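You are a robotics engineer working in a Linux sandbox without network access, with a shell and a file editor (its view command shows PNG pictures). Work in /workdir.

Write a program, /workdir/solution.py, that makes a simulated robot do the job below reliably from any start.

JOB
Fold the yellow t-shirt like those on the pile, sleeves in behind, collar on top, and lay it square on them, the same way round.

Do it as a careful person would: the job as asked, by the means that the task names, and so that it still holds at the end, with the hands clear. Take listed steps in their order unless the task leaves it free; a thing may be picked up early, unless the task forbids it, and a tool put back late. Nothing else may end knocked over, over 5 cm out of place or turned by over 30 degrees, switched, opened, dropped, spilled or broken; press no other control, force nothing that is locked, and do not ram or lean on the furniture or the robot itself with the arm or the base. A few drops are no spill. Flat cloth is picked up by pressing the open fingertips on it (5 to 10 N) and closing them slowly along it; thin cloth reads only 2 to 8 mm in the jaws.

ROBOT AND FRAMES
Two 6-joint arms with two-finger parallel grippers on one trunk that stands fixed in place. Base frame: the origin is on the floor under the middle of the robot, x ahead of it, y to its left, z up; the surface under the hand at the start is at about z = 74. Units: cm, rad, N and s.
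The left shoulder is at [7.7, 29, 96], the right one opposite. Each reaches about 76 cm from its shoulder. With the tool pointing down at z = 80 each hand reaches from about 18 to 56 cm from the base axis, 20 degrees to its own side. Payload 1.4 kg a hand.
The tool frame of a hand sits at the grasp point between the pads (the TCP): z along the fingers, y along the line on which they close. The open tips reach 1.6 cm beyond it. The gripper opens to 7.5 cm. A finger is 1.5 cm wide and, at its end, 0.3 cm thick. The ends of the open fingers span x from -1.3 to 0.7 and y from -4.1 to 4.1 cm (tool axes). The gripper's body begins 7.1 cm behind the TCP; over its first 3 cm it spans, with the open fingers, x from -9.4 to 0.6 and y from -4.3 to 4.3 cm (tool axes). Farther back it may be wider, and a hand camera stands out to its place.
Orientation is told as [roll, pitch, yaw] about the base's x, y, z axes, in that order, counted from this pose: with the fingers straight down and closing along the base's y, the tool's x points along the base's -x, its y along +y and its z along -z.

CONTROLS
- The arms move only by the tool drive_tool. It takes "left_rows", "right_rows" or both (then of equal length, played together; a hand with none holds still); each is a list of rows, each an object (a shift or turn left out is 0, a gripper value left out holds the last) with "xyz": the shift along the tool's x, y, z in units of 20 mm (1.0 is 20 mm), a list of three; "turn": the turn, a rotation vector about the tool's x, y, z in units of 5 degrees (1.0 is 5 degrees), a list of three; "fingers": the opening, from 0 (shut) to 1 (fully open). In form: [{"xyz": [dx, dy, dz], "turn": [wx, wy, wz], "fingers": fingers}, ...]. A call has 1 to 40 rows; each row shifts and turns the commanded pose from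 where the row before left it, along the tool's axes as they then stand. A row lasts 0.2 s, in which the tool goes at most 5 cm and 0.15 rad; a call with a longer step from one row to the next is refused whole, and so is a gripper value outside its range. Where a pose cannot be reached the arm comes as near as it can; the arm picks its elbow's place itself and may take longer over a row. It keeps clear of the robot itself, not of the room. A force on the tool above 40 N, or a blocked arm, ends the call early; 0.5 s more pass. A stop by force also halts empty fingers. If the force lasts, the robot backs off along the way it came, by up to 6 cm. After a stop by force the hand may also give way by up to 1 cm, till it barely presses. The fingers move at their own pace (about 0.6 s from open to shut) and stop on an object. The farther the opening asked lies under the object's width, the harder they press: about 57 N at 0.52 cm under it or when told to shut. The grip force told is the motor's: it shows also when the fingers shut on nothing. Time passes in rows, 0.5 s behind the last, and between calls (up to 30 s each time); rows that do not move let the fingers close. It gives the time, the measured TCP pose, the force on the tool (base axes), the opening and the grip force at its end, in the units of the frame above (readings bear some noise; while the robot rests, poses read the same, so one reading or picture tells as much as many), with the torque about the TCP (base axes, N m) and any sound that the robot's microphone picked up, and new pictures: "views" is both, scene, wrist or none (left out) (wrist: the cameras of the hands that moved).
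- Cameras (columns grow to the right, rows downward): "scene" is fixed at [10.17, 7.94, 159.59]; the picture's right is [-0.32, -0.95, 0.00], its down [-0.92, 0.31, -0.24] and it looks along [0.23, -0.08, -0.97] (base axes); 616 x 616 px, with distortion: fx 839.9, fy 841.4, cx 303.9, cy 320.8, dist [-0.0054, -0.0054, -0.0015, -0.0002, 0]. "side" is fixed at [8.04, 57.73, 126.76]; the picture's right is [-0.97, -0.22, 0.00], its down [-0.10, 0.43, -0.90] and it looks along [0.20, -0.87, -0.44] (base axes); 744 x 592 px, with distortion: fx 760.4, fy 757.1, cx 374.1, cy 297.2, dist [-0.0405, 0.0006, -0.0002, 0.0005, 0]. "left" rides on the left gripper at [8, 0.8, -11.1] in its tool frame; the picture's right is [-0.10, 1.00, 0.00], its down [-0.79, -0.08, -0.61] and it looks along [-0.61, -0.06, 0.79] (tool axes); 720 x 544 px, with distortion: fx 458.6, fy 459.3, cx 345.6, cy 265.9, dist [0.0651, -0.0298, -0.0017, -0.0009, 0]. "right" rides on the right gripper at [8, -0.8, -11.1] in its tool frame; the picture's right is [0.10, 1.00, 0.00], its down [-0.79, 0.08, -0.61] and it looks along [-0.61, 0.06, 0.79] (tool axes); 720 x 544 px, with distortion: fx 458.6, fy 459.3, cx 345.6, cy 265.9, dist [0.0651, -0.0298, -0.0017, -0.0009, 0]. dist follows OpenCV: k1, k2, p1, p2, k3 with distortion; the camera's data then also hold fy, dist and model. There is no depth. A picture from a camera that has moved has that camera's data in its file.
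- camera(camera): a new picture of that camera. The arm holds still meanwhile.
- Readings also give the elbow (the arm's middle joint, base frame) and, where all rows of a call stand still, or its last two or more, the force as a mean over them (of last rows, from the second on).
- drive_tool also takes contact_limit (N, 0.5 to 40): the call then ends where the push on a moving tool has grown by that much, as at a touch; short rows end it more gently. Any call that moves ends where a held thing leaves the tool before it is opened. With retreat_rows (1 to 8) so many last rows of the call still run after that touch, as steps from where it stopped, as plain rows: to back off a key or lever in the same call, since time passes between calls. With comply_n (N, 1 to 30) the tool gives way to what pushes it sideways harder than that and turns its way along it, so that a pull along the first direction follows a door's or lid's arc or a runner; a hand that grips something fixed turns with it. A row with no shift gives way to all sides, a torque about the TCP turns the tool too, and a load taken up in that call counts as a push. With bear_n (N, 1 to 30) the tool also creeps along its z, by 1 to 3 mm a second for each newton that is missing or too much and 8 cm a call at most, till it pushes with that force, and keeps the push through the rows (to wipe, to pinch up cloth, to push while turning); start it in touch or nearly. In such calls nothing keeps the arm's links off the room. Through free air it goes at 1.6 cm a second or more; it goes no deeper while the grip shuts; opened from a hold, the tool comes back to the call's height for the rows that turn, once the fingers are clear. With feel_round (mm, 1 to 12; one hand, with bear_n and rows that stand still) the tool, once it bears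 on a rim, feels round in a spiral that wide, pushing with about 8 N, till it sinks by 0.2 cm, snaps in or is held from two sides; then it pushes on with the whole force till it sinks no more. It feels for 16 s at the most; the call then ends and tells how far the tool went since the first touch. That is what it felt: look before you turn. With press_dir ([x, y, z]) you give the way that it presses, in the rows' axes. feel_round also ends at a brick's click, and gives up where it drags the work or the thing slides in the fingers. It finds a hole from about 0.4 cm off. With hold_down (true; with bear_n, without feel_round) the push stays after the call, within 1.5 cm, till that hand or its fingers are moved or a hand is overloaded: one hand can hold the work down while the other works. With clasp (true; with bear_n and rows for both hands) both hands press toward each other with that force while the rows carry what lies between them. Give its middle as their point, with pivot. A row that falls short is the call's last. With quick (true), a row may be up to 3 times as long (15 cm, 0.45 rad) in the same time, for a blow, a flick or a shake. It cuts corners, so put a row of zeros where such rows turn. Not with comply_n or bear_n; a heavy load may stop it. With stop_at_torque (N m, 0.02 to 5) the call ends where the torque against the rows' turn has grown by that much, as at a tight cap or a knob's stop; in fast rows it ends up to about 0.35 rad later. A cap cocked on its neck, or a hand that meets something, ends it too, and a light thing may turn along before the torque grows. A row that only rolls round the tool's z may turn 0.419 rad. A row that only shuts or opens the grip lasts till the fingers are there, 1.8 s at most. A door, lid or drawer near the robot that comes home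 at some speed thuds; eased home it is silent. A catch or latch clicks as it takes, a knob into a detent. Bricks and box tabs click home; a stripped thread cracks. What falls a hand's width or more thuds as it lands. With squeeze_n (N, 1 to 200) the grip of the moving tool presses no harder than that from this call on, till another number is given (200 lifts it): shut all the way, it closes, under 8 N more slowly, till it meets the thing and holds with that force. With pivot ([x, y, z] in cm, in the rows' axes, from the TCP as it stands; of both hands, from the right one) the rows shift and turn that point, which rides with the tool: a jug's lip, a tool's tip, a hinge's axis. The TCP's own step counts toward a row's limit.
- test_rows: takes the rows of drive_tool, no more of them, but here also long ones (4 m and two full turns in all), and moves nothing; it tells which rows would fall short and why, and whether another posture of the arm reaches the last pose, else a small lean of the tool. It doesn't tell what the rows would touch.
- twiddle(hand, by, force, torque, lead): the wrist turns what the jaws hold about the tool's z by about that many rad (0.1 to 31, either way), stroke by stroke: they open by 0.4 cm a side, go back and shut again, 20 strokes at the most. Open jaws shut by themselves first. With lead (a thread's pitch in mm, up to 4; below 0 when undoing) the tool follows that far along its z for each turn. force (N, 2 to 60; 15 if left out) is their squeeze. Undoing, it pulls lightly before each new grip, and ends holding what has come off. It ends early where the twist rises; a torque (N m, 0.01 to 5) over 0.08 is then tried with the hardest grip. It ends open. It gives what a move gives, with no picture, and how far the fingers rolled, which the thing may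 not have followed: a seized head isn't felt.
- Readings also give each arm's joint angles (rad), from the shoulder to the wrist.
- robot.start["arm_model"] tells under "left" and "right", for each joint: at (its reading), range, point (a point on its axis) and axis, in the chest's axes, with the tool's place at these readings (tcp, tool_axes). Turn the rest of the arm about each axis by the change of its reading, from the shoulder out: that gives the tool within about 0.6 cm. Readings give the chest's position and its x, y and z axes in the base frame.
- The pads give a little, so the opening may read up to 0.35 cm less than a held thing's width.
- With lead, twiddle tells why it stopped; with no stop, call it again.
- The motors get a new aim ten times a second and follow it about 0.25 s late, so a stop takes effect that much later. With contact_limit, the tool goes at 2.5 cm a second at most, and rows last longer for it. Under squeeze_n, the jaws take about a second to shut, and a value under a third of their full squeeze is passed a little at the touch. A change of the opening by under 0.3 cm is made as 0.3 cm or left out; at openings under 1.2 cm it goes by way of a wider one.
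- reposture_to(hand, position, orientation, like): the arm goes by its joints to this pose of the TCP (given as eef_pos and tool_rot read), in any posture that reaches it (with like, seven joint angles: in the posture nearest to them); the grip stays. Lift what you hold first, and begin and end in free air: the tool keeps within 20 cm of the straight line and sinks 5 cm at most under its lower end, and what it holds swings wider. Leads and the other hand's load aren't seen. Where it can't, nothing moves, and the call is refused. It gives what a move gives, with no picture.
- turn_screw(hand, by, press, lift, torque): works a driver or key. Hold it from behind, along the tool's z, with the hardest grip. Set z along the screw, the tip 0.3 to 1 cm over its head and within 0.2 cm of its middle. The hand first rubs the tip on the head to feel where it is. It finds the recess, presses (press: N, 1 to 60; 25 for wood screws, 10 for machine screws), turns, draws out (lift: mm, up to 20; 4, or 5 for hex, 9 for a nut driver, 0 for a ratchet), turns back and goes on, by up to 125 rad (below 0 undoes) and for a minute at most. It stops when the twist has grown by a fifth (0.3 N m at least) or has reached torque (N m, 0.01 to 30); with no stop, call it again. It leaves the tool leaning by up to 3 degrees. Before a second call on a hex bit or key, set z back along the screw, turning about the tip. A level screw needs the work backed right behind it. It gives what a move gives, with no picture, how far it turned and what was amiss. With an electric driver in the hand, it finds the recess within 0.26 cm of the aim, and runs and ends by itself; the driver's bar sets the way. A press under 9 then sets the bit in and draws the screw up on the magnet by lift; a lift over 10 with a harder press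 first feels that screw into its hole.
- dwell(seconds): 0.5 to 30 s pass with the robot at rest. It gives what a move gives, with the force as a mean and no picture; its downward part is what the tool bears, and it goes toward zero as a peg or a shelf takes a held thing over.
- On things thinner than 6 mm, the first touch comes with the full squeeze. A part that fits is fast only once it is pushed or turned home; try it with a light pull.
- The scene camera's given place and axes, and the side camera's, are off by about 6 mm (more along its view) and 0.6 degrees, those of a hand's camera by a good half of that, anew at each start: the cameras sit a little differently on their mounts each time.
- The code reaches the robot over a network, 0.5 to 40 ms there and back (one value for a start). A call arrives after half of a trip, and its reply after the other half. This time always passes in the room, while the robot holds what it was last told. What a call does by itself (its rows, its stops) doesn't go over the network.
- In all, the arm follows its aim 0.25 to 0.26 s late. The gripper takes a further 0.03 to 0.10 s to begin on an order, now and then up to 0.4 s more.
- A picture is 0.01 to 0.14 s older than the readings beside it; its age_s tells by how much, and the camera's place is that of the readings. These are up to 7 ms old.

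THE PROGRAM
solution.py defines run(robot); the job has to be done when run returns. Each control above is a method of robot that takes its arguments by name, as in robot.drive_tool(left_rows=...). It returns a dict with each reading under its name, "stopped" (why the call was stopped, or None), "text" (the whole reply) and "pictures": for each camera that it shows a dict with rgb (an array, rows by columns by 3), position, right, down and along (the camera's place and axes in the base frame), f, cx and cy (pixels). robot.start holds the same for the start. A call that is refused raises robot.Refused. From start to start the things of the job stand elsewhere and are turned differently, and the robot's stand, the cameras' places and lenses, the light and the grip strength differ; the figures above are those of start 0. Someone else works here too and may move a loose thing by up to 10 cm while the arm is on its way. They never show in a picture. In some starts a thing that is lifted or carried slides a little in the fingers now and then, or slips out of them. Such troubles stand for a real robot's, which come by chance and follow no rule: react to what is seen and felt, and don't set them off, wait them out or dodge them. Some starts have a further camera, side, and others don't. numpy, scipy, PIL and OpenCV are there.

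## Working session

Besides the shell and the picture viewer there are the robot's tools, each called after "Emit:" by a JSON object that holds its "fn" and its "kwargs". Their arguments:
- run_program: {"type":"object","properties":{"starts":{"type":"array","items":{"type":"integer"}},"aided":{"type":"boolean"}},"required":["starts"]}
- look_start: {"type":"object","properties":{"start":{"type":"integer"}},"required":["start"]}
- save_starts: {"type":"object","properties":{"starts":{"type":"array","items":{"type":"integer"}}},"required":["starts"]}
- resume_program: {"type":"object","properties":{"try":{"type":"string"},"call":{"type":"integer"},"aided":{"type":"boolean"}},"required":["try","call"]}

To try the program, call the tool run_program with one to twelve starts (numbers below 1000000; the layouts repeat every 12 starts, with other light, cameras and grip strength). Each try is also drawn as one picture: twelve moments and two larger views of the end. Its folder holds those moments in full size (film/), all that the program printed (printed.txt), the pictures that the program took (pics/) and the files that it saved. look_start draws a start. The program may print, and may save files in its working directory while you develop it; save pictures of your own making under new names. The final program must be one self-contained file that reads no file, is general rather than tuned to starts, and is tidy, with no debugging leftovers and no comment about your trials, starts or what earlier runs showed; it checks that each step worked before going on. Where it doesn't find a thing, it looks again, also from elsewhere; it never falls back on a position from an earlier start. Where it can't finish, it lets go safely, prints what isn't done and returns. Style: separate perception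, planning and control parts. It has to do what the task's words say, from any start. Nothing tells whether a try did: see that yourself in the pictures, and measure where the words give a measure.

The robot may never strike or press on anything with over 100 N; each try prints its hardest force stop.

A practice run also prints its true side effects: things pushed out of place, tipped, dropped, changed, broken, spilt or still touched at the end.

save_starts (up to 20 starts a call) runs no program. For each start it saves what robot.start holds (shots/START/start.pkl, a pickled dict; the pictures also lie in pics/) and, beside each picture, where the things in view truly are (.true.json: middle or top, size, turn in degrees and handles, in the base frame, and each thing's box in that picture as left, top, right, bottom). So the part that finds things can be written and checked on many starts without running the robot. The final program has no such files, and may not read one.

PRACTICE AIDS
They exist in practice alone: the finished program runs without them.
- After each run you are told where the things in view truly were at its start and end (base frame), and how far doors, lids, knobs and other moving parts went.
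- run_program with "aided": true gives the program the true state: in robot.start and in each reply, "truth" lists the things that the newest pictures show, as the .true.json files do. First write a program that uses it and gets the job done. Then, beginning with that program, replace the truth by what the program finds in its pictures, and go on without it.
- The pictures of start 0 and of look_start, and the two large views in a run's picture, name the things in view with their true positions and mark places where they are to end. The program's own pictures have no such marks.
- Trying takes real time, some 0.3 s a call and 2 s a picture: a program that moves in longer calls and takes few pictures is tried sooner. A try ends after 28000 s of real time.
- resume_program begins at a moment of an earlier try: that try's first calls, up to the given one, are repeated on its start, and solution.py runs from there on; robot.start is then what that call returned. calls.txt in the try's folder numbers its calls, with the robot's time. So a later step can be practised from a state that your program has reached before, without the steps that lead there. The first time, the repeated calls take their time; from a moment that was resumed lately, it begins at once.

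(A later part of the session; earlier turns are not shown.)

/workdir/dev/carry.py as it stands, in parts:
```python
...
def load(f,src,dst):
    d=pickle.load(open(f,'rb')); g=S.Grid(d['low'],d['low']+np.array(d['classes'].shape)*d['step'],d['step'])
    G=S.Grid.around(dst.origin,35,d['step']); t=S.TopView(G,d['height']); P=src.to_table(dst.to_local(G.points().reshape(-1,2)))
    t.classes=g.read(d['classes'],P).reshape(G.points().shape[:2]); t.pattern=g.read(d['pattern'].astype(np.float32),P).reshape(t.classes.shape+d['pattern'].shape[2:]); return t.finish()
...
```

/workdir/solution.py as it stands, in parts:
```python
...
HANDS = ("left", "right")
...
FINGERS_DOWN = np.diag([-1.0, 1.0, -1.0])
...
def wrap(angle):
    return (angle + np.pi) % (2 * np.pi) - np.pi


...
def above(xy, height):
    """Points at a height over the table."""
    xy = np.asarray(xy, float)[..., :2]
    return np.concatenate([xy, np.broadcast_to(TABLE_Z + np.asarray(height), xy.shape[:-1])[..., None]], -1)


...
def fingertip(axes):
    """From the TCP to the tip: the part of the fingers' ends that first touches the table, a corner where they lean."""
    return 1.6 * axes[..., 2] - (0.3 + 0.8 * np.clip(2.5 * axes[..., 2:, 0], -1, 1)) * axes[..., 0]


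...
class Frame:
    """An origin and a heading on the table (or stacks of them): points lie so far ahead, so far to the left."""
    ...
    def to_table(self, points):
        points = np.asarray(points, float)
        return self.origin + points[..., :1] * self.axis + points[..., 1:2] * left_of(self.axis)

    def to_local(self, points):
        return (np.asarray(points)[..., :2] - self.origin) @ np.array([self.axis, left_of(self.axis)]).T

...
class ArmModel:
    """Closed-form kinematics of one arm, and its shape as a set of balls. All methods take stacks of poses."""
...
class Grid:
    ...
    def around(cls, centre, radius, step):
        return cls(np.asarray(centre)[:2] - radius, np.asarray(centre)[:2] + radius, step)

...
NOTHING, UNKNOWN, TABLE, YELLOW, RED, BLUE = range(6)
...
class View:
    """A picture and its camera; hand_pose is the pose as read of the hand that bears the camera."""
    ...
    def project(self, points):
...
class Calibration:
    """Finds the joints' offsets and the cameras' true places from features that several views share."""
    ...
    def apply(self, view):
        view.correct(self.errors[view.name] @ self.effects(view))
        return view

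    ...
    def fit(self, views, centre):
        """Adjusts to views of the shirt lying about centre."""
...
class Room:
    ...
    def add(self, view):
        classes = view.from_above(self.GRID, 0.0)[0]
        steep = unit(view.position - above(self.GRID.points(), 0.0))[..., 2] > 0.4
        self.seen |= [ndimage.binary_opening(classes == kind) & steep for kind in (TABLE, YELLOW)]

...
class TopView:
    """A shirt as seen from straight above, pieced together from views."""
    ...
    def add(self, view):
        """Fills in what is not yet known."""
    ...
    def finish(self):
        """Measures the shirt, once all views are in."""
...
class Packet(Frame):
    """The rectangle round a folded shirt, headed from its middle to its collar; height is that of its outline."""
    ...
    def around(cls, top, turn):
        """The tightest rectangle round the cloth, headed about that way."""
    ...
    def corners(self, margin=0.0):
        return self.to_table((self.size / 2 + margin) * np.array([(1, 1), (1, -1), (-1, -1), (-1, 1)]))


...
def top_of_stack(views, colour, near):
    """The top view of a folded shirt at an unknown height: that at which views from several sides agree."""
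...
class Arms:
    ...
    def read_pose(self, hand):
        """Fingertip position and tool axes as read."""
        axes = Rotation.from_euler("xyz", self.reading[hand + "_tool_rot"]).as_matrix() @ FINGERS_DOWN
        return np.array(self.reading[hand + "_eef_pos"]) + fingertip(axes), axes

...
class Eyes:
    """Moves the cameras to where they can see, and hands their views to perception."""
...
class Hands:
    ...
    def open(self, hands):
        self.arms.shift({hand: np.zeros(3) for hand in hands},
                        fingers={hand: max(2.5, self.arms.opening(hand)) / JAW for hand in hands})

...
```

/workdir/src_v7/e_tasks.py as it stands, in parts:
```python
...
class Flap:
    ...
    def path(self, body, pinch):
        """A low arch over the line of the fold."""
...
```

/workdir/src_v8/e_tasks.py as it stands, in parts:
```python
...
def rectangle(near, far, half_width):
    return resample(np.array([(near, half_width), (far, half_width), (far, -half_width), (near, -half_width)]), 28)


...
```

Emit:
{"fn": "run_program", "kwargs": {"starts": [120,121,122,123,124,125,126,127,128,129,130,131], "aided": false}}

```text
start 120: the program ran to its end; ended at 891 s after 578 calls; force stops 0; side effects: none; picture: runs/108_start120/film.png
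truly, at the start (base frame, cm): yellow t-shirt middle [37.7, 0.4, 76.2], its own corners (two of the hem, then the upper outer ends) [[34.4, -6.0, 75.7], [33.4, -3.0, 74.1], [39.1, -2.1, 74.1], [28.6, 7.7, 74.1]], the middle of its top edge [40.2, 3.3, 74.4], 23% lying open; folded red t-shirt middle [37.9, -35.3, 79.1], turned -109.0 degrees; folded white t-shirt middle [37.4, -36.0, 77.0], turned -108.0 degrees; folded blue t-shirt middle [38.0, -35.6, 75.0], turned -110.0 degrees
truly, at the end (base frame, cm): yellow t-shirt middle [37.7, -34.9, 81.5], its own corners (two of the hem, then the upper outer ends) [[48.7, -32.6, 80.9], [39.9, -39.7, 80.7], [38.5, -38.5, 80.6], [39.4, -31.6, 80.8]], the middle of its top edge [46.8, -37.0, 80.4], 29% lying open; folded red t-shirt middle [38.1, -35.2, 79.1], turned -108.0 degrees; folded white t-shirt middle [37.4, -35.9, 77.0], turned -108.0 degrees; folded blue t-shirt middle [38.1, -35.5, 75.0], turned -110.0 degrees; clothes basket middle [63.8, -46.5, 78.2], turned -90.0 degrees
Setback at 323 s: the sides are not folded in neatly
Setback at 363 s: a pinch took no hold
Setback at 404 s: a pinch took no hold
The shirt lies folded on the pile.

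start 121: the program ran to its end; ended at 711 s after 447 calls; force stops 0; side effects: none; picture: runs/108_start121/film.png
truly, at the start (base frame, cm): yellow t-shirt middle [38.3, 8.3, 76.2], its own corners (two of the hem, then the upper outer ends) [[33.2, 3.1, 75.7], [33.1, 6.3, 74.1], [38.9, 5.5, 74.1], [31.7, 18.0, 74.1]], the middle of its top edge [41.5, 10.3, 74.4], 23% lying open; folded red t-shirt middle [33.9, -22.1, 79.1], turned -93.0 degrees; folded white t-shirt middle [33.8, -22.7, 77.0], turned -92.0 degrees; folded blue t-shirt middle [34.3, -22.2, 75.0], turned -95.0 degrees
truly, at the end (base frame, cm): yellow t-shirt middle [33.1, -22.3, 81.7], its own corners (two of the hem, then the upper outer ends) [[41.2, -20.9, 81.1], [36.7, -29.4, 81.2], [35.1, -23.0, 80.5], [34.1, -17.4, 81.0]], the middle of its top edge [42.1, -22.3, 80.4], 29% lying open; folded red t-shirt middle [33.9, -22.1, 79.1], turned -93.0 degrees; folded white t-shirt middle [33.8, -22.7, 77.0], turned -92.0 degrees; twine spool middle [40.8, -64.5, 77.7], turned -90.0 degrees; folded blue t-shirt middle [34.3, -22.2, 75.0], turned -95.0 degrees; spool carrier middle [50.3, -64.5, 75.0], turned -90.0 degrees
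Setback at 336 s: a pinch took no hold
The shirt lies folded on the pile.

start 122: the program ran to its end; ended at 1093 s after 701 calls; force stops 0; side effects: none; picture: runs/108_start122/film.png
truly, at the start (base frame, cm): yellow t-shirt middle [36.7, 1.5, 76.2], its own corners (two of the hem, then the upper outer ends) [[32.2, -4.2, 75.7], [31.8, -1.0, 74.1], [37.6, -1.3, 74.1], [29.4, 10.5, 74.1]], the middle of its top edge [39.8, 3.7, 74.4], 23% lying open; folded red t-shirt middle [31.5, -24.2, 79.1], turned -86.0 degrees; folded white t-shirt middle [31.4, -24.6, 77.0], turned -85.0 degrees; folded blue t-shirt middle [32.0, -24.2, 75.0], turned -88.0 degrees
truly, at the end (base frame, cm): yellow t-shirt middle [31.4, -24.1, 81.5], its own corners (two of the hem, then the upper outer ends) [[37.5, -16.3, 80.6], [38.9, -29.9, 81.1], [34.5, -28.6, 80.7], [33.5, -26.1, 80.5]], the middle of its top edge [41.1, -23.3, 80.3], 29% lying open; folded red t-shirt middle [31.5, -24.2, 79.1], turned -86.0 degrees; folded white t-shirt middle [31.4, -24.6, 77.0], turned -85.0 degrees; folded blue t-shirt middle [32.0, -24.1, 75.0], turned -88.0 degrees; twine spool middle [35.8, -79.5, 77.7], turned -90.0 degrees; clothes basket middle [63.8, -46.5, 78.2], turned -90.0 degrees
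Setback at 682 s: the shirt does not lie square on the pile
The shirt lies folded on the pile.

start 123: the program ran to its end; ended at 2078 s after 1385 calls; force stops 0; side effects: none; picture: runs/108_start123/film.png
truly, at the start (base frame, cm): yellow t-shirt middle [43.5, 0.5, 76.2], its own corners (two of the hem, then the upper outer ends) [[36.8, -2.3, 75.7], [38.0, 0.7, 74.1], [43.0, -2.4, 74.1], [41.3, 11.9, 74.1]], the middle of its top edge [47.3, 1.0, 74.4], 23% lying open; folded red t-shirt middle [40.1, -31.5, 79.1], turned -122.0 degrees; folded white t-shirt middle [39.1, -32.0, 77.0], turned -120.0 degrees; folded blue t-shirt middle [39.9, -31.6, 75.0], turned -123.0 degrees
truly, at the end (base frame, cm): yellow t-shirt middle [39.2, -31.5, 81.4], its own corners (two of the hem, then the upper outer ends) [[47.6, -31.7, 81.2], [40.7, -41.6, 81.4], [42.8, -31.2, 81.9], [41.9, -31.6, 80.6]], the middle of its top edge [47.5, -36.3, 80.3], 29% lying open; folded red t-shirt middle [40.3, -31.4, 79.1], turned -120.0 degrees; folded white t-shirt middle [39.2, -32.0, 77.0], turned -120.0 degrees; folded blue t-shirt middle [39.9, -31.6, 75.0], turned -123.0 degrees
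Setback at 238 s: no safe way for the arms
Setback at 1124 s: a move ended early: stopped in row 5 (right hand): the held thing left the tool; the commanded pose is now the measured one
Setback at 1442 s: the shirt is not folded neatly
The shirt lies folded on the pile.

start 124: the program ran to its end; ended at 604 s after 409 calls; force stops 0; side effects: none; picture: runs/108_start124/film.png
truly, at the start (base frame, cm): yellow t-shirt middle [45.9, -14.9, 76.2], its own corners (two of the hem, then the upper outer ends) [[39.6, -18.5, 75.7], [40.5, -15.4, 74.1], [45.8, -17.8, 74.1], [42.4, -3.8, 74.1]], the middle of its top edge [49.6, -14.0, 74.4], 23% lying open; folded red t-shirt middle [36.3, -36.4, 79.1], turned -85.0 degrees; folded white t-shirt middle [36.2, -36.8, 77.0], turned -84.0 degrees; folded blue t-shirt middle [36.8, -36.3, 75.0], turned -87.0 degrees
truly, at the end (base frame, cm): yellow t-shirt middle [35.2, -35.5, 81.5], its own corners (two of the hem, then the upper outer ends) [[43.3, -28.3, 81.0], [42.9, -44.3, 80.8], [34.0, -32.4, 82.5], [32.1, -35.2, 80.6]], the middle of its top edge [44.8, -33.2, 80.2], 29% lying open; folded red t-shirt middle [36.3, -36.4, 79.1], turned -85.0 degrees; folded white t-shirt middle [36.2, -36.8, 77.0], turned -84.0 degrees; folded blue t-shirt middle [36.8, -36.3, 75.0], turned -87.0 degrees
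The shirt lies folded on the pile.

start 125: the program ran to its end; ended at 477 s after 310 calls; force stops 0; side effects: none; picture: runs/108_start125/film.png
truly, at the start (base frame, cm): yellow t-shirt middle [38.1, -11.4, 76.2], its own corners (two of the hem, then the upper outer ends) [[31.6, -14.7, 75.7], [32.6, -11.6, 74.1], [37.8, -14.3, 74.1], [35.1, -0.2, 74.1]], the middle of its top edge [41.9, -10.6, 74.4], 24% lying open; folded red t-shirt middle [29.7, -39.1, 79.1], turned -88.0 degrees; folded white t-shirt middle [29.7, -39.6, 77.0], turned -87.0 degrees; folded blue t-shirt middle [30.2, -39.1, 75.0], turned -90.0 degrees
truly, at the end (base frame, cm): yellow t-shirt middle [29.3, -38.9, 81.4], its own corners (two of the hem, then the upper outer ends) [[36.5, -33.3, 80.8], [38.3, -46.4, 81.3], [30.2, -38.9, 82.1], [28.6, -35.8, 80.6]], the middle of its top edge [39.5, -38.3, 80.6], 29% lying open; folded red t-shirt middle [29.7, -39.1, 79.1], turned -88.0 degrees; folded white t-shirt middle [29.7, -39.6, 77.0], turned -87.0 degrees; folded blue t-shirt middle [30.2, -39.1, 75.0], turned -90.0 degrees
The shirt lies folded on the pile.

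start 126: the program ran to its end; ended at 1840 s after 1118 calls; force stops 2, the hardest at 40 N; side effects: none; picture: runs/108_start126/film.png
truly, at the start (base frame, cm): yellow t-shirt middle [45.7, -0.8, 76.2], its own corners (two of the hem, then the upper outer ends) [[38.6, -2.6, 75.7], [40.2, 0.2, 74.1], [44.8, -3.5, 74.1], [45.1, 10.9, 74.1]], the middle of its top edge [49.5, -0.8, 74.4], 23% lying open; folded red t-shirt middle [50.0, -23.7, 79.1], turned -111.0 degrees; folded white t-shirt middle [49.4, -24.3, 77.0], turned -110.0 degrees; folded blue t-shirt middle [50.1, -24.0, 75.0], turned -113.0 degrees
truly, at the end (base frame, cm): yellow t-shirt middle [50.1, -23.6, 81.4], its own corners (two of the hem, then the upper outer ends) [[60.1, -19.9, 81.2], [53.5, -31.5, 81.1], [51.5, -30.4, 81.5], [52.1, -22.5, 80.6]], the middle of its top edge [59.2, -26.1, 80.2], 30% lying open; folded red t-shirt middle [50.2, -23.5, 79.1], turned -110.0 degrees; folded white t-shirt middle [49.4, -24.3, 77.0], turned -110.0 degrees; folded blue t-shirt middle [50.1, -23.9, 75.0], turned -113.0 degrees
Setback at 453 s: the shirt does not lie square on the pile
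Setback at 823 s: a pinch took no hold
Setback at 883 s: a pinch took no hold
Setback at 944 s: a pinch took no hold
Setback at 985 s: a move ended early: stopped in row 6 (right hand): the force on the tool passed its limit at 40 N (the readings are from after the stop); the commanded pose is now the measured one
Setback at 1112 s: no safe way for the arms
Setback at 1412 s: a move ended early: stopped in row 6 (right hand): the force on the tool passed its limit at 40 N (the readings are from after the stop); the commanded pose is now the measured one
The shirt lies folded on the pile.

start 127: the program ran to its end; ended at 1145 s after 745 calls; force stops 0; side effects: none; picture: runs/108_start127/film.png
truly, at the start (base frame, cm): yellow t-shirt middle [30.5, -6.0, 76.2], its own corners (two of the hem, then the upper outer ends) [[24.7, -10.3, 75.7], [25.1, -7.1, 74.1], [30.7, -8.8, 74.1], [25.7, 4.6, 74.1]], the middle of its top edge [34.1, -4.5, 74.4], 23% lying open; folded red t-shirt middle [32.5, -25.4, 79.1], turned -91.0 degrees; folded white t-shirt middle [32.5, -26.1, 77.0], turned -90.0 degrees; folded blue t-shirt middle [33.0, -25.5, 75.0], turned -93.0 degrees
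truly, at the end (base frame, cm): yellow t-shirt middle [32.8, -24.9, 81.6], its own corners (two of the hem, then the upper outer ends) [[40.2, -20.9, 80.8], [36.3, -29.7, 81.2], [37.0, -32.7, 81.4], [35.1, -23.1, 80.6]], the middle of its top edge [42.4, -24.5, 80.2], 29% lying open; folded red t-shirt middle [32.5, -25.4, 79.1], turned -91.0 degrees; folded white t-shirt middle [32.5, -26.1, 77.0], turned -90.0 degrees; folded blue t-shirt middle [33.0, -25.5, 75.0], turned -93.0 degrees; clothes basket middle [63.8, -46.5, 78.2], turned -90.0 degrees
Setback at 417 s: the sides are not folded in neatly
Setback at 468 s: a pinch took no hold
The shirt lies folded on the pile.

start 128: the program ran to its end; ended at 1583 s after 967 calls; force stops 0; side effects: none; picture: runs/108_start128/film.png
truly, at the start (base frame, cm): yellow t-shirt middle [40.1, 8.4, 76.2], its own corners (two of the hem, then the upper outer ends) [[35.5, 2.8, 75.7], [35.2, 5.9, 74.1], [41.0, 5.6, 74.1], [32.8, 17.4, 74.1]], the middle of its top edge [43.2, 10.6, 74.4], 23% lying open; folded red t-shirt middle [47.6, -25.7, 79.1], turned -97.0 degrees; folded white t-shirt middle [47.4, -26.4, 77.0], turned -96.0 degrees; folded blue t-shirt middle [47.9, -25.8, 75.0], turned -99.0 degrees
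truly, at the end (base frame, cm): yellow t-shirt middle [47.5, -25.2, 81.5], its own corners (two of the hem, then the upper outer ends) [[56.2, -18.8, 81.3], [54.9, -32.0, 81.5], [48.0, -32.6, 81.6], [45.5, -24.5, 81.2]], the middle of its top edge [57.0, -24.6, 80.3], 28% lying open; folded red t-shirt middle [47.6, -25.5, 79.1], turned -96.0 degrees; folded white t-shirt middle [47.4, -26.2, 77.0], turned -95.0 degrees; folded blue t-shirt middle [48.0, -25.7, 75.0], turned -98.0 degrees; twine spool middle [45.8, -69.5, 77.7], turned -90.0 degrees
Setback at 429 s: the shirt is not folded neatly
Setback at 721 s: the shirt is not folded neatly
Setback at 826 s: no safe way for the arms
Setback at 1233 s: the shirt does not lie square on the pile
The shirt lies folded on the pile.

start 129: the program ran to its end; ended at 1716 s after 1033 calls; force stops 0; side effects: none; picture: runs/108_start129/film.png
truly, at the start (base frame, cm): yellow t-shirt middle [52.8, 6.5, 76.2], its own corners (two of the hem, then the upper outer ends) [[46.9, 2.3, 75.7], [47.4, 5.4, 74.1], [53.0, 3.6, 74.1], [48.2, 17.1, 74.1]], the middle of its top edge [56.4, 7.8, 74.4], 23% lying open; folded red t-shirt middle [43.4, -25.6, 79.1], turned -90.0 degrees; folded white t-shirt middle [43.4, -26.3, 77.0], turned -89.0 degrees; folded blue t-shirt middle [43.9, -25.7, 75.0], turned -91.0 degrees
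truly, at the end (base frame, cm): yellow t-shirt middle [42.4, -24.7, 81.5], its own corners (two of the hem, then the upper outer ends) [[48.6, -20.9, 80.6], [47.5, -34.5, 82.3], [45.1, -22.6, 81.7], [46.1, -24.9, 80.6]], the middle of its top edge [51.9, -25.1, 80.5], 28% lying open; folded red t-shirt middle [43.4, -25.6, 79.1], turned -90.0 degrees; folded white t-shirt middle [43.4, -26.3, 77.0], turned -89.0 degrees; folded blue t-shirt middle [43.9, -25.7, 75.0], turned -91.0 degrees
Setback at 499 s: a pinch took no hold
Setback at 558 s: a pinch took no hold
Setback at 624 s: a pinch took no hold
Setback at 1332 s: the shirt does not lie square on the pile
The shirt lies folded on the pile.

start 130: the program ran to its end; ended at 867 s after 583 calls; force stops 0; side effects: none; picture: runs/108_start130/film.png
truly, at the start (base frame, cm): yellow t-shirt middle [50.9, 33.1, 76.2], its own corners (two of the hem, then the upper outer ends) [[45.5, 28.3, 75.7], [45.7, 31.5, 74.1], [51.4, 30.3, 74.1], [45.0, 43.2, 74.1]], the middle of its top edge [54.3, 34.9, 74.4], 23% lying open; folded red t-shirt middle [51.7, -7.2, 79.1], turned -61.0 degrees; folded white t-shirt middle [51.8, -8.0, 77.0], turned -60.0 degrees; folded blue t-shirt middle [52.0, -7.1, 75.0], turned -63.0 degrees
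truly, at the end (base frame, cm): yellow t-shirt middle [51.3, -7.5, 81.4], its own corners (two of the hem, then the upper outer ends) [[55.7, 2.3, 81.0], [60.8, -13.0, 80.9], [52.8, -6.1, 82.5], [51.2, -3.3, 80.6]], the middle of its top edge [60.1, -4.1, 80.3], 30% lying open; twine spool middle [55.8, -49.5, 77.7], turned -90.0 degrees
Setback at 455 s: the shirt is not folded neatly
The shirt lies folded on the pile.

start 131: the program ran to its end; ended at 692 s after 443 calls; force stops 0; side effects: none; picture: runs/108_start131/film.png
truly, at the start (base frame, cm): yellow t-shirt middle [30.7, 9.6, 76.2], its own corners (two of the hem, then the upper outer ends) [[27.5, 3.1, 75.7], [26.5, 6.1, 74.1], [32.2, 7.2, 74.1], [21.5, 16.7, 74.1]], the middle of its top edge [33.2, 12.5, 74.4], 24% lying open; folded red t-shirt middle [59.1, -8.7, 79.1], turned -27.0 degrees; folded white t-shirt middle [59.3, -8.9, 77.0], turned -26.0 degrees; folded blue t-shirt middle [59.0, -8.1, 75.0], turned -29.0 degrees
truly, at the end (base frame, cm): yellow t-shirt middle [59.1, -10.1, 81.7], its own corners (two of the hem, then the upper outer ends) [[61.6, -5.9, 80.9], [64.8, -10.2, 81.1], [65.3, -8.3, 80.6], [53.6, -8.8, 81.7]], the middle of its top edge [63.1, -1.1, 80.3], 29% lying open
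Setback at 307 s: a pinch took no hold
The shirt lies folded on the pile.
```

```bash
cd /workdir; ls runs/108_start120 runs/108_start120/film; ls runs/108_start120/pics | tail -12; tail -12 runs/108_start120/calls.txt | cut -c1-200
```

```text
runs/108_start120:
calls.txt
film
film.png
pics
printed.txt
solution.py

runs/108_start120/film:
00_0s.png
01_42s.png
02_91s.png
03_139s.png
04_220s.png
05_311s.png
06_408s.png
07_501s.png
08_576s.png
09_667s.png
10_763s.png
11_891s.png
583_right.json
583_right.png
601_right.json
601_right.png
605_right.json
605_right.png
609_right.json
609_right.png
613_right.json
613_right.png
617_right.json
617_right.png
567 879.7 s drive_tool
568 879.7 s camera
569 881.4 s test_rows
570 884.3 s drive_tool
571 885.0 s drive_tool
572 885.0 s camera
573 885.5 s test_rows
574 888.2 s drive_tool
575 888.9 s drive_tool
576 888.9 s camera
577 889.2 s test_rows
578 891.2 s drive_tool
```

View /workdir/runs/108_start120/film.png

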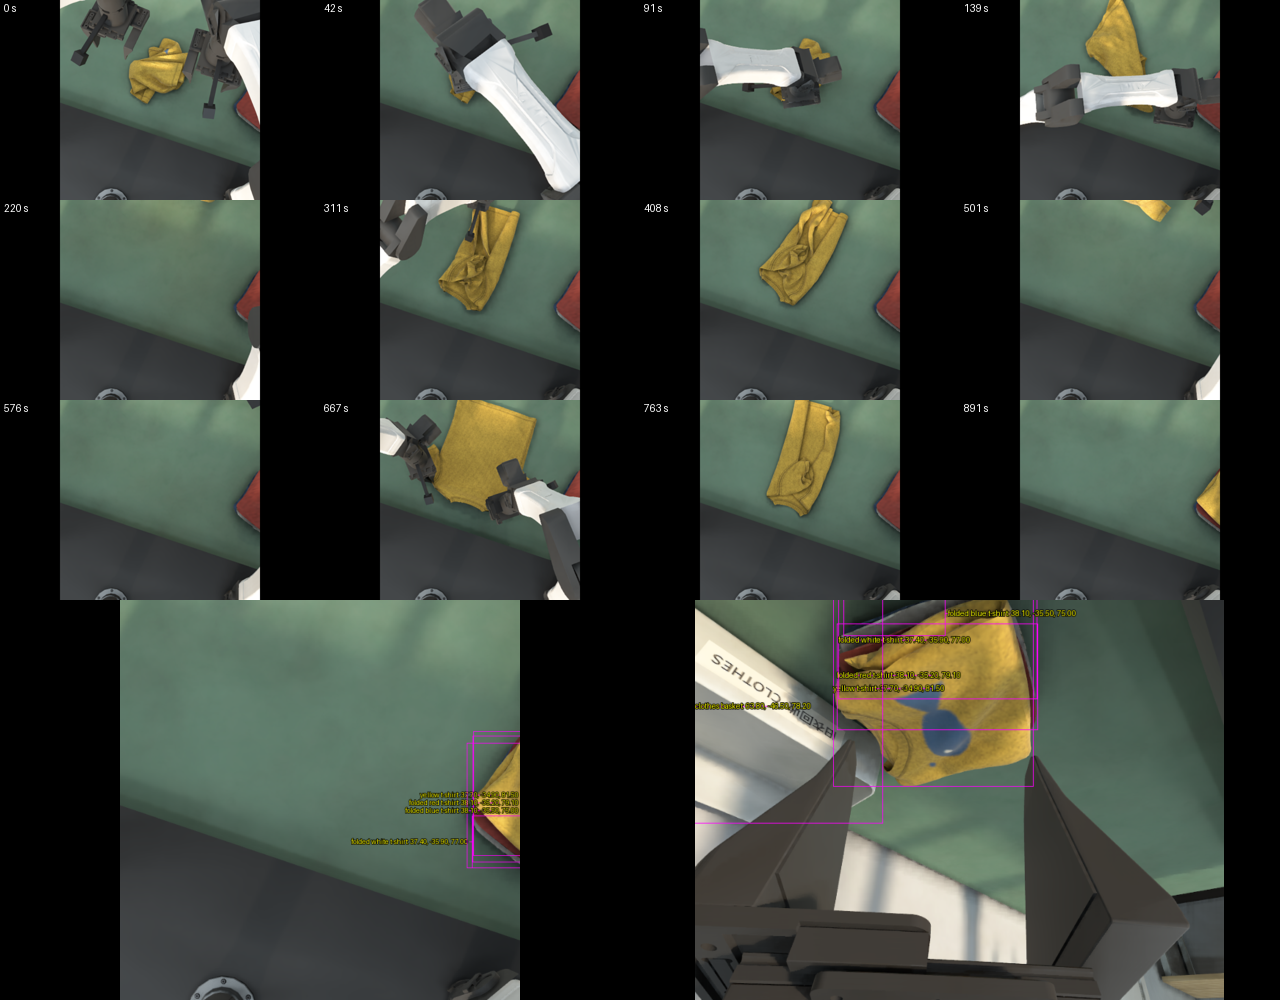

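```bash
cd /workdir; cat runs/108_start120/pics/617_right.json | head -c 900; echo; for s in $(seq 120 131); do echo $s $(ls runs/108_start$s/pics/*.png | xargs -n1 basename | sort -n | tail -7 | tr '\n' ' '); done; python3 - <<'E'
import cv2,glob,os,numpy as np
rows=[]
for part,rng in enumerate((range(120,126),range(126,132))):
    tiles=[]
    for s in rng:
        ps=sorted(glob.glob(f'runs/108_start{s}/pics/*.png'),key=lambda p:int(os.path.basename(p).split('_')[0]))[-3:]
        row=[]
        for p in ps:
            im=cv2.resize(cv2.imread(p),(400,302)); cv2.putText(im,f'{s} '+os.path.basename(p),(5,18),0,0.55,(255,255,255),2); row.append(im)
        tiles.append(np.vstack(row))
    cv2.imwrite(f'v/end{part}.jpg',np.hstack(tiles))
E
```

```text
{"position": [38.77, -51.5, 107.8], "right": [-0.9472, 0.2618, -0.1851], "down": [0.0074, 0.595, 0.8037], "along": [0.3205, 0.76, -0.5655], "f": 458.6, "cx": 345.6, "cy": 265.9, "fy": 459.3, "dist": [0.0651, -0.0298, -0.0017, -0.0009, 0], "model": "radial", "age_s": 0.041}
120 582_left.png 583_right.png 601_right.png 605_right.png 609_right.png 613_right.png 617_right.png
121 447_right.png 451_scene.png 455_left.png 456_right.png 474_right.png 478_right.png 482_right.png
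122 709_scene.png 713_left.png 714_right.png 731_right.png 735_right.png 740_right.png 744_right.png
123 1395_scene.png 1399_left.png 1403_left.png 1404_right.png 1421_right.png 1425_right.png 1429_right.png
124 415_right.png 418_scene.png 422_left.png 423_right.png 441_right.png 445_right.png 449_right.png
125 312_right.png 315_scene.png 319_left.png 320_right.png 338_right.png 342_right.png 347_right.png
126 1129_right.png 1132_scene.png 1136_left.png 1137_right.png 1154_right.png 1158_right.png 1162_right.png
127 755_scene.png 759_left.png 763_left.png 764_right.png 781_right.png 785_right.png 790_right.png
128 979_right.png 982_scene.png 986_left.png 987_right.png 1004_right.png 1008_right.png 1012_right.png
129 1043_right.png 1046_scene.png 1050_left.png 1051_right.png 1068_right.png 1072_right.png 1076_right.png
130 590_right.png 593_scene.png 597_left.png 598_right.png 615_right.png 620_right.png 624_right.png
131 447_scene.png 451_left.png 455_left.png 456_right.png 474_right.png 478_right.png 482_right.png
```

View /workdir/v/end0.jpg

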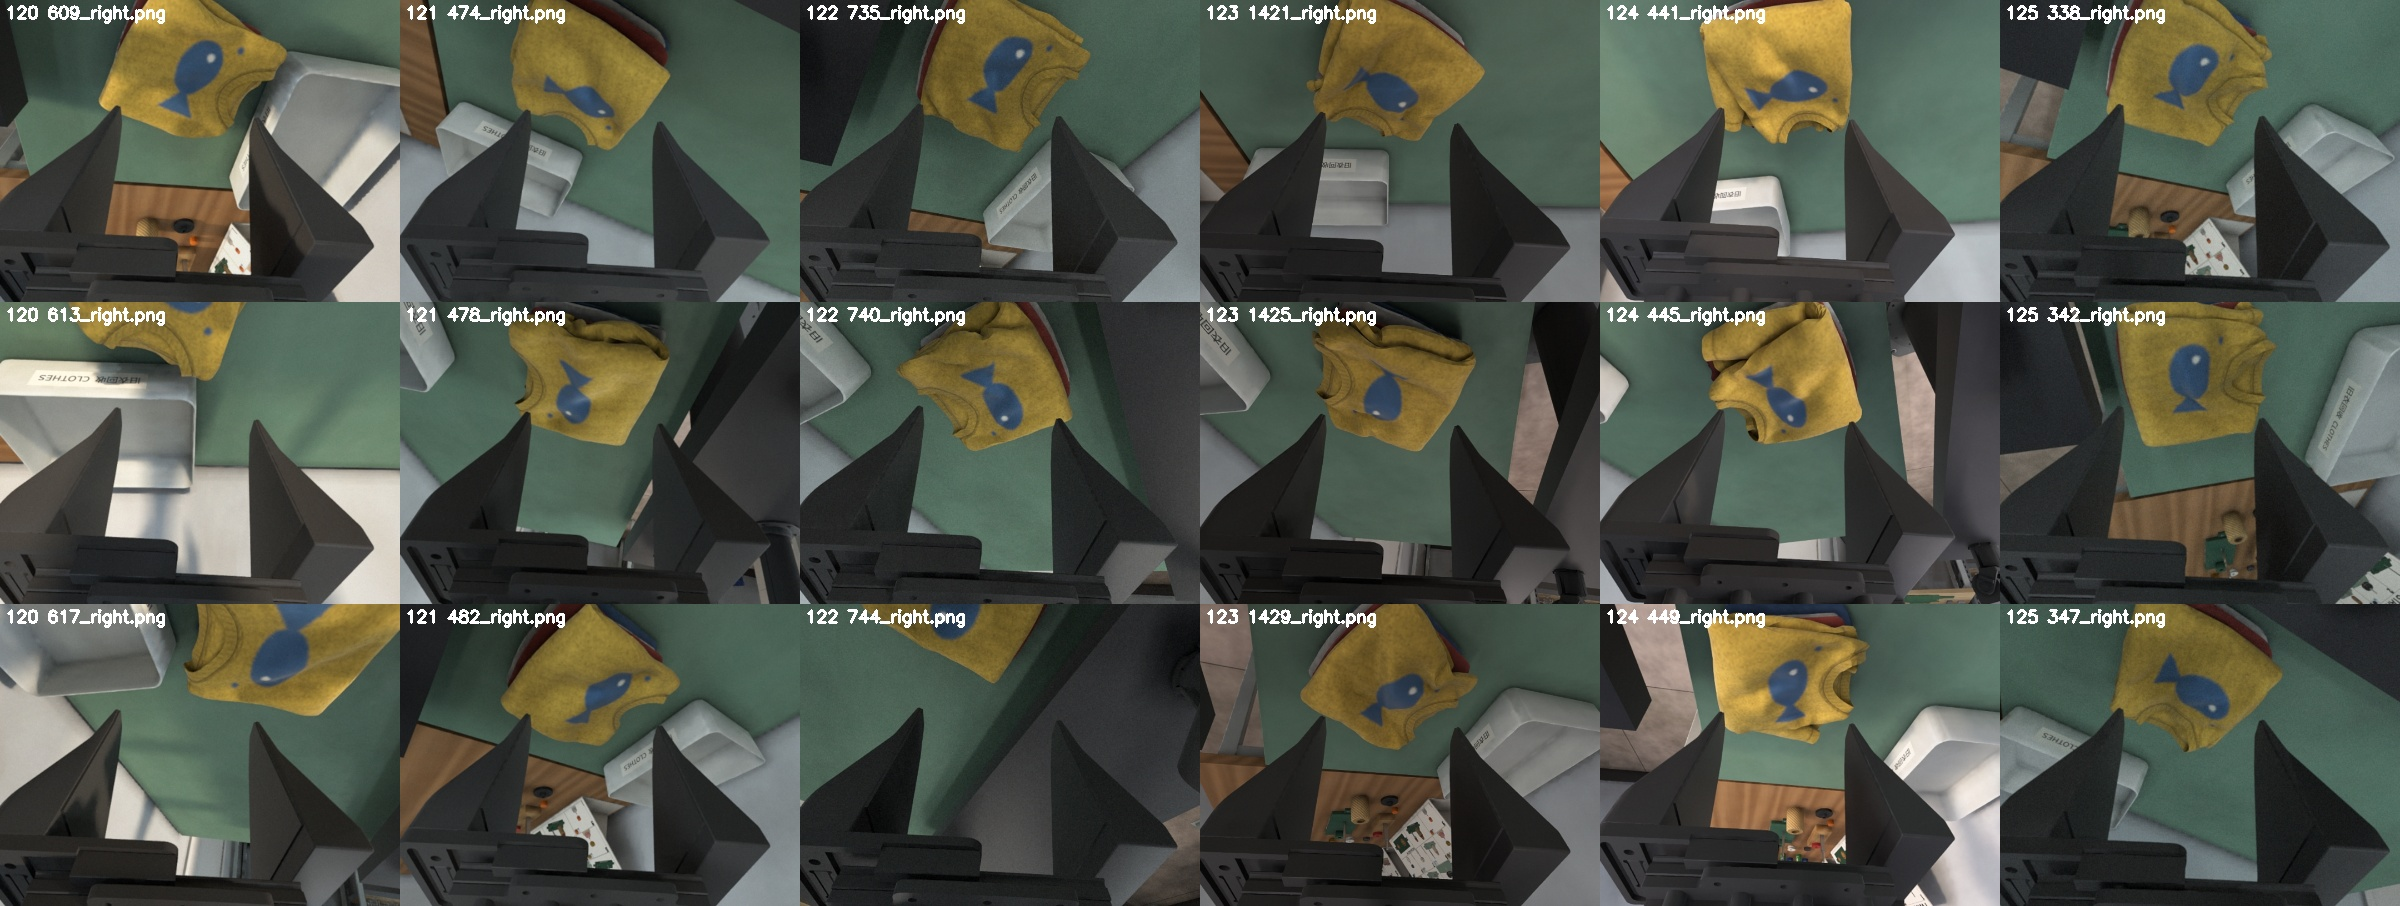

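View /workdir/v/end1.jpg

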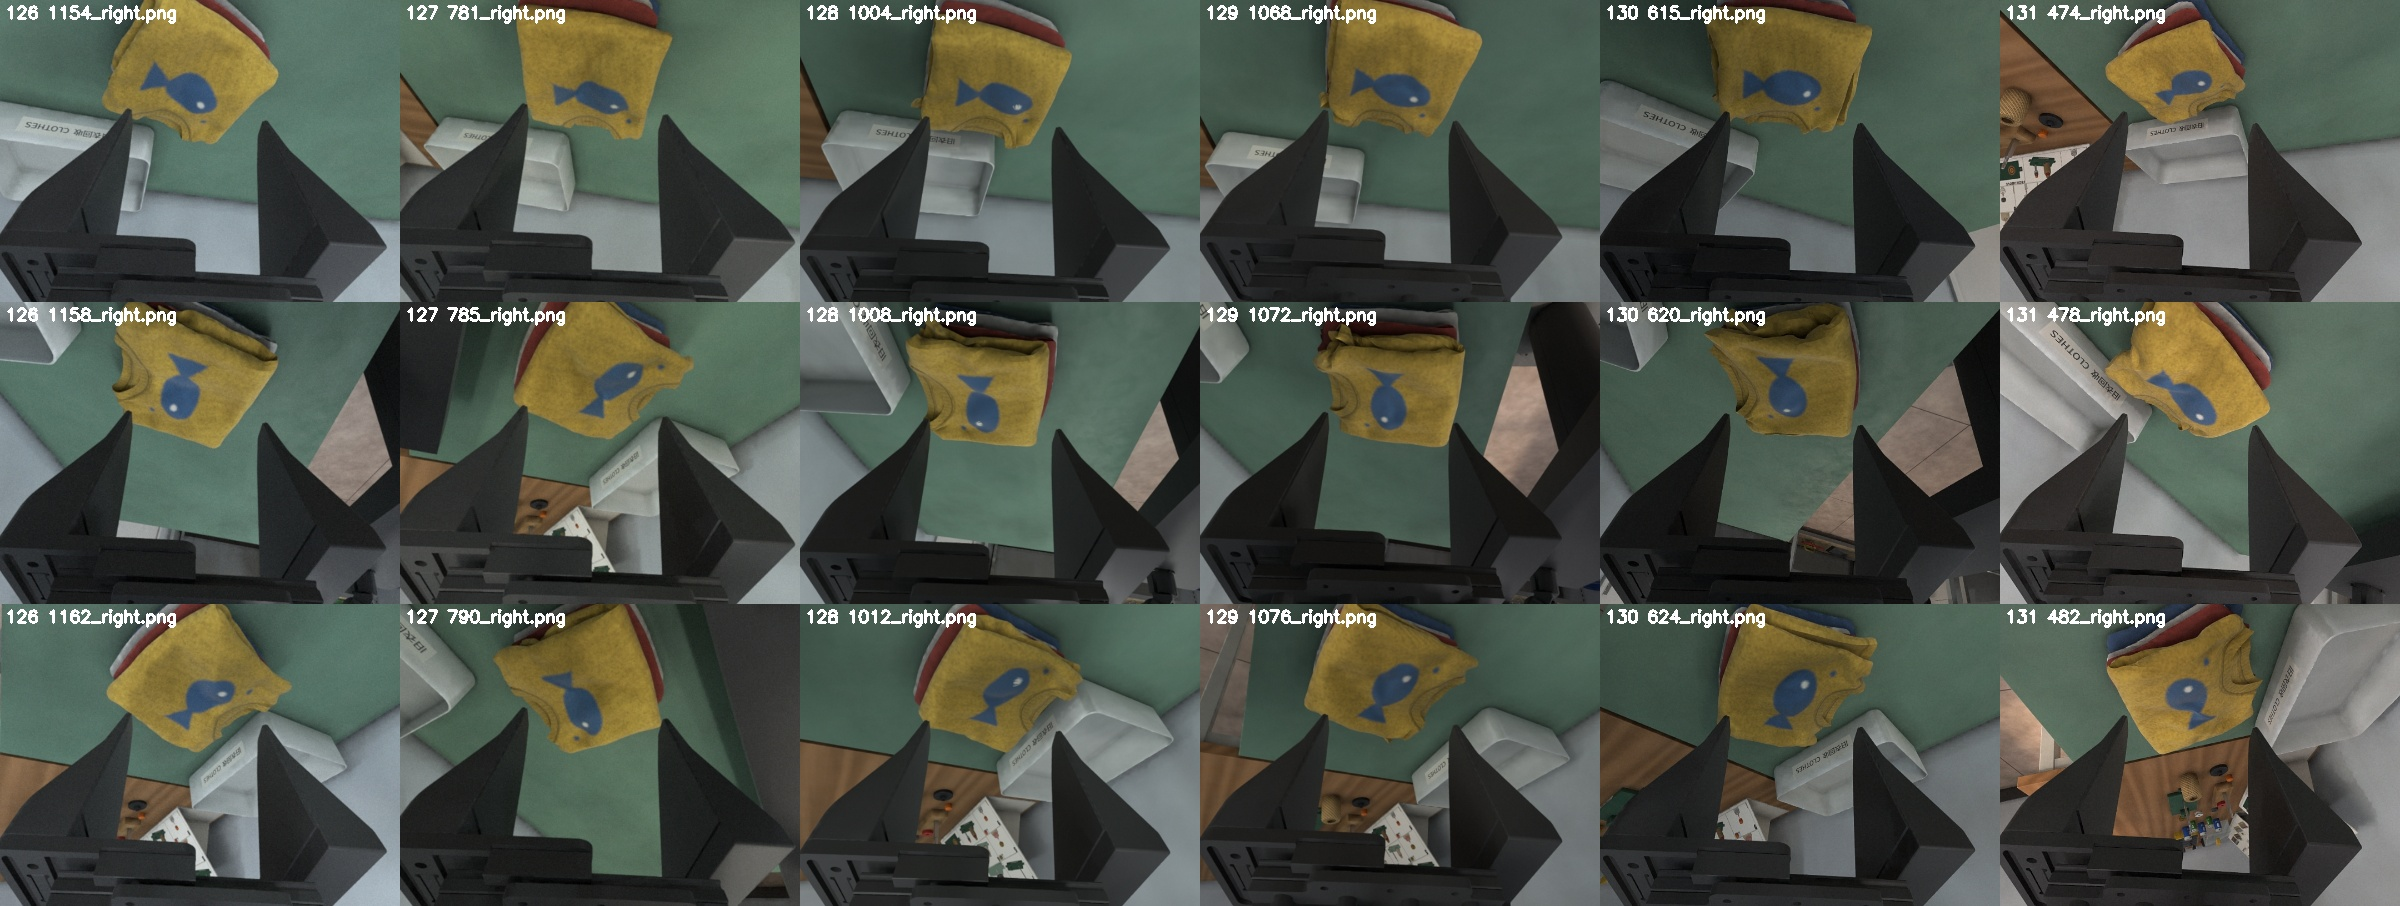

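Emit:
{"fn": "save_starts", "kwargs": {"starts": [120,121,122,123,124,125,126,127,128,129,130,131]}}

```text
shots/120: start.pkl, pics/000_scene.true.json, pics/000_right.true.json, pics/000_left.true.json, pics/000_side.true.json
shots/121: start.pkl, pics/000_scene.true.json, pics/000_right.true.json, pics/000_left.true.json, pics/000_side.true.json
shots/122: start.pkl, pics/000_scene.true.json, pics/000_right.true.json, pics/000_left.true.json, pics/000_side.true.json
shots/123: start.pkl, pics/000_scene.true.json, pics/000_right.true.json, pics/000_left.true.json, pics/000_side.true.json
shots/124: start.pkl, pics/000_scene.true.json, pics/000_right.true.json, pics/000_left.true.json, pics/000_side.true.json
shots/125: start.pkl, pics/000_scene.true.json, pics/000_right.true.json, pics/000_left.true.json, pics/000_side.true.json
shots/126: start.pkl, pics/000_scene.true.json, pics/000_right.true.json, pics/000_left.true.json, pics/000_side.true.json
shots/127: start.pkl, pics/000_scene.true.json, pics/000_right.true.json, pics/000_left.true.json, pics/000_side.true.json
shots/128: start.pkl, pics/000_scene.true.json, pics/000_right.true.json, pics/000_left.true.json, pics/000_side.true.json
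shots/129: start.pkl, pics/000_scene.true.json, pics/000_right.true.json, pics/000_left.true.json, pics/000_side.true.json
shots/130: start.pkl, pics/000_scene.true.json, pics/000_right.true.json, pics/000_left.true.json, pics/000_side.true.json
shots/131: start.pkl, pics/000_scene.true.json, pics/000_right.true.json, pics/000_left.true.json, pics/000_side.true.json
```

```bash
cd /workdir; ls runs/108_start125/pics/*.png | xargs -n1 basename | sort -n | head -26 | tr '\n' ' '; echo; ls runs/108_start125/pics/*.png | xargs -n1 basename | sort -n | tail -14 | tr '\n' ' '; cmp solution.py runs/108_start125/solution.py && echo same
```

```text
000_left.png 000_right.png 000_scene.png 000_side.png 003_scene.png 004_scene.png 009_left.png 013_left.png 018_left.png 022_left.png 027_left.png 034_right.png 039_right.png 043_right.png 048_right.png 052_right.png 058_right.png 062_right.png 069_left.png 074_left.png 081_right.png 085_right.png 090_right.png 093_scene.png 098_right.png 115_scene.png 
268_left.png 279_scene.png 283_left.png 284_right.png 292_scene.png 303_right.png 308_right.png 312_right.png 315_scene.png 319_left.png 320_right.png 338_right.png 342_right.png 347_right.png same
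```

```bash
cd /workdir; mkdir -p /tmp/m; cp solution.py /tmp/m/sol.py; cat > tools/endcheck.py <<'E'
import sys,glob,os,json,pickle,numpy as np,cv2
sys.path.insert(0,'/tmp/m'); from sol import *
T={120:((37.7,-34.9),(46.8,-37.0),(38.1,-35.2),-108),121:((33.1,-22.3),(42.1,-22.3),(33.9,-22.1),-93),122:((31.4,-24.1),(41.1,-23.3),(31.5,-24.2),-86),
123:((39.2,-31.5),(47.5,-36.3),(40.3,-31.4),-120),124:((35.2,-35.5),(44.8,-33.2),(36.3,-36.4),-85),125:((29.3,-38.9),(39.5,-38.3),(29.7,-39.1),-88),
126:((50.1,-23.6),(59.2,-26.1),(50.2,-23.5),-110),127:((32.8,-24.9),(42.4,-24.5),(32.5,-25.4),-91),128:((47.5,-25.2),(57.0,-24.6),(47.6,-25.5),-96),
129:((42.4,-24.7),(51.9,-25.1),(43.4,-25.6),-90),130:((51.3,-7.5),(60.1,-4.1),(51.7,-7.2),-61),131:((59.1,-10.1),(63.1,-1.1),(59.1,-8.7),-27)}
tiles=[]
for s in map(int,sys.argv[1:]):
    st=pickle.load(open(f'shots/{s}/start.pkl','rb'))
    models={h:ArmModel(st,h) for h in HANDS}; cal=Calibration(models); mount={}
    for h in HANDS:
        A=Rotation.from_euler('xyz',st[h+'_tool_rot']).as_matrix()@FINGERS_DOWN; p=st['pictures'][h]
        mount[h]=(A.T@(np.array(p['position'])-st[h+'_eef_pos']), np.array([p[k] for k in('right','down','along')])@A)
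    ps=sorted(glob.glob(f'runs/108_start{s}/pics/*.png'),key=lambda p:int(os.path.basename(p).split('_')[0]))
    def view(p):
        n=os.path.basename(p)[:-4].split('_')[1]; j=p[:-4]+'.json'
        d=json.load(open(j)) if os.path.exists(j) else dict(st['pictures'][n]); d['rgb']=cv2.imread(p)[...,::-1].copy(); pose=None
        if n in HANDS:
            C=np.array([d[k] for k in('right','down','along')]); A=Rotation.from_matrix(C.T@mount[n][1]).as_matrix()
            pose=(np.array(d['position'])-A@mount[n][0]+fingertip(A),A)
        return View(n,d,pose)
    rest=[p for p in ps if not os.path.basename(p).startswith('000')]
    k=[i for i,p in enumerate(rest[:8]) if 'scene' in p][1]
    vs=[view(p) for p in rest[k:k+11]]
    c=TopView(Eyes.AREA,2.0).add(vs[0]).finish().centre
    cal.fit(vs,c)
    num=lambda p:int(os.path.basename(p).split('_')[0])
    i=len(ps)-1
    while num(ps[i])-num(ps[i-1])<12: i-=1
    vs=[cal.apply(view(p)) for p in ps[i:]]
    mid,neck,red,turn=T[s]; P=Frame(np.array(red),np.radians(turn+90))
    top=top_of_stack(vs[:3],YELLOW,P.origin)
    for v in vs[3:]: top.add(v).finish()
    # put the measured outline where the shirt truly is
    pk=Packet.around(top,P.turn); L=P.to_local(top.outline); lo,hi=L.min(0),L.max(0)
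    print(s,'true mid',P.to_local(mid).round(1),'neck',P.to_local(neck).round(1),'| seen box x',lo[0].round(1),hi[0].round(1),'y',lo[1].round(1),hi[1].round(1),'size',(hi-lo).round(1),'ctr',((lo+hi)/2).round(1),
      '| rect',pk.size.round(1),'turn',np.degrees(wrap(pk.turn-P.turn)).round(),'fill %.2f stray %.1f'%(pk.filled,pk.stray),'corner err',np.abs(np.abs(P.to_local(pk.corners()))-(9.95,9.0)).max().round(1),'print',pk.to_local(top.print_at).round(1),'h',top.height,flush=True)
    g=np.stack(np.meshgrid(np.linspace(15,-15,400),np.linspace(15,-15,400),indexing='ij'),-1); W=P.to_table(g); im=np.zeros((400,400,3),np.uint8); done=np.zeros((400,400),bool)
    for v in vs:
        px=v.project(above(W,top.height)).astype(np.float32); cl=cv2.remap(v.classes,px,None,cv2.INTER_NEAREST,borderValue=0)
        ok=(cv2.erode((cl>UNKNOWN).astype(np.uint8),np.ones((3,3)))>0)|((cl>0)&(cv2.morphologyEx((cl<=UNKNOWN).astype(np.uint8),cv2.MORPH_OPEN,np.ones((13,13)))==0))
        new=ok&~done; im[new]=cv2.remap(v.rgb,px,None,cv2.INTER_LINEAR)[new]; done|=ok
    im=np.clip(im[...,::-1]*1.3,0,255).astype(np.uint8).copy()
    for m,col in((0,(255,255,255)),(2.5,(0,0,255)),(-2.5,(0,0,255))):
        a,b=int((9+m)*400/30),int((9.95+m)*400/30); cv2.rectangle(im,(200-a,200-b),(200+a,200+b),col,1)
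    cv2.putText(im,str(s),(5,20),0,0.7,(255,255,255),2); cv2.imwrite(f'/tmp/m/{s}.png',im)
E
(OMP_NUM_THREADS=1 python3 tools/endcheck.py 120 121 122 123 124 125 > /tmp/m/a.txt 2>&1 &  OMP_NUM_THREADS=1 python3 tools/endcheck.py 126 127 128 129 130 131 > /tmp/m/b.txt 2>&1; wait); cat /tmp/m/a.txt /tmp/m/b.txt; python3 -c "
import cv2,numpy as np
t=[cv2.imread(f'/tmp/m/{s}.png') for s in range(120,132)]
cv2.imwrite('v/a.jpg',np.vstack([np.hstack(t[i:i+4]) for i in (0,4,8)]))"
```

```text
120 true mid [-0.5  0.2] neck [8.8 1. ] | seen box x -10.1 10.0 y -9.3 9.0 size [20.1 18.3] ctr [-0.  -0.2] | rect [19.1 18.1] turn -1.0 fill 0.91 stray 0.5 corner err 0.8 print [0.6 0.8] h 8.0
121 true mid [-0.8 -0.2] neck [8.2 0.2] | seen box x -9.9 10.0 y -10.4 9.1 size [19.9 19.5] ctr [ 0.  -0.6] | rect [18.9 19.2] turn -1.0 fill 0.90 stray 0.5 corner err 1.4 print [1.6 1.7] h 8.0
122 true mid [-0.1  0.1] neck [9.6 0.2] | seen box x -9.5 9.9 y -10.1 9.2 size [19.4 19.4] ctr [ 0.2 -0.4] | rect [18.9 18.9] turn -1.0 fill 0.91 stray 0.5 corner err 1.0 print [-0.7  1.3] h 8.0
123 true mid [-0.9 -0.6] neck [ 8.7 -0.6] | seen box x -10.5 9.6 y -11.2 8.9 size [20.1 20. ] ctr [-0.4 -1.2] | rect [18.8 19.6] turn 6.0 fill 0.89 stray 0.6 corner err 2.6 print [1.  0.3] h 8.0
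124 true mid [-1.  1.] neck [8.7 2.4] | seen box x -9.6 10.0 y -11.1 9.4 size [19.7 20.6] ctr [ 0.2 -0.8] | rect [19.4 19.6] turn -5.0 fill 0.86 stray 0.3 corner err 2.5 print [0.6 1.6] h 8.0
125 true mid [-0.4  0.2] neck [9.8 0.5] | seen box x -9.5 10.2 y -9.7 9.6 size [19.7 19.4] ctr [ 0.4 -0. ] | rect [18.7 19.2] turn 0.0 fill 0.92 stray 0.8 corner err 0.7 print [-0.8  0.9] h 8.5
126 true mid [-0.1 -0.1] neck [9.3 0.6] | seen box x -9.8 9.7 y -10.2 9.5 size [19.4 19.7] ctr [-0.1 -0.4] | rect [18.8 18.9] turn 5.0 fill 0.92 stray 0.3 corner err 1.9 print [0.9 0.3] h 8.5
127 true mid [0.3 0.5] neck [9.9 1.1] | seen box x -9.3 9.8 y -9.1 9.6 size [19.1 18.7] ctr [0.3 0.3] | rect [18.2 17.5] turn -4.0 fill 0.94 stray 0.4 corner err 1.6 print [2. 1.] h 8.5
128 true mid [-0.1  0.3] neck [9.3 1.9] | seen box x -9.2 9.8 y -10.3 9.1 size [18.9 19.4] ctr [ 0.3 -0.6] | rect [18.3 18.7] turn 0.0 fill 0.90 stray 0.6 corner err 0.9 print [0.2 1.4] h 8.0
129 true mid [-1.   0.9] neck [8.5 0.5] | seen box x -10.6 8.1 y -9.5 9.1 size [18.8 18.6] ctr [-1.3 -0.2] | rect [18.5 18.1] turn -2.0 fill 0.89 stray 0.3 corner err 2.4 print [0.9 0.7] h 8.5
130 true mid [-0.5 -0.1] neck [ 8.8 -1.4] | seen box x -10.0 8.8 y -10.2 9.4 size [18.8 19.7] ctr [-0.6 -0.4] | rect [17.6 19.2] turn -4.0 fill 0.93 stray 0.7 corner err 2.8 print [ 1.1 -0.1] h 8.0
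131 true mid [-1.2 -0.6] neck [ 8.6 -0.1] | seen box x -10.8 9.1 y -10.9 9.5 size [19.9 20.4] ctr [-0.9 -0.7] | rect [19.1 19. ] turn -4.0 fill 0.89 stray 0.5 corner err 2.1 print [0.6 0.9] h 8.5
```

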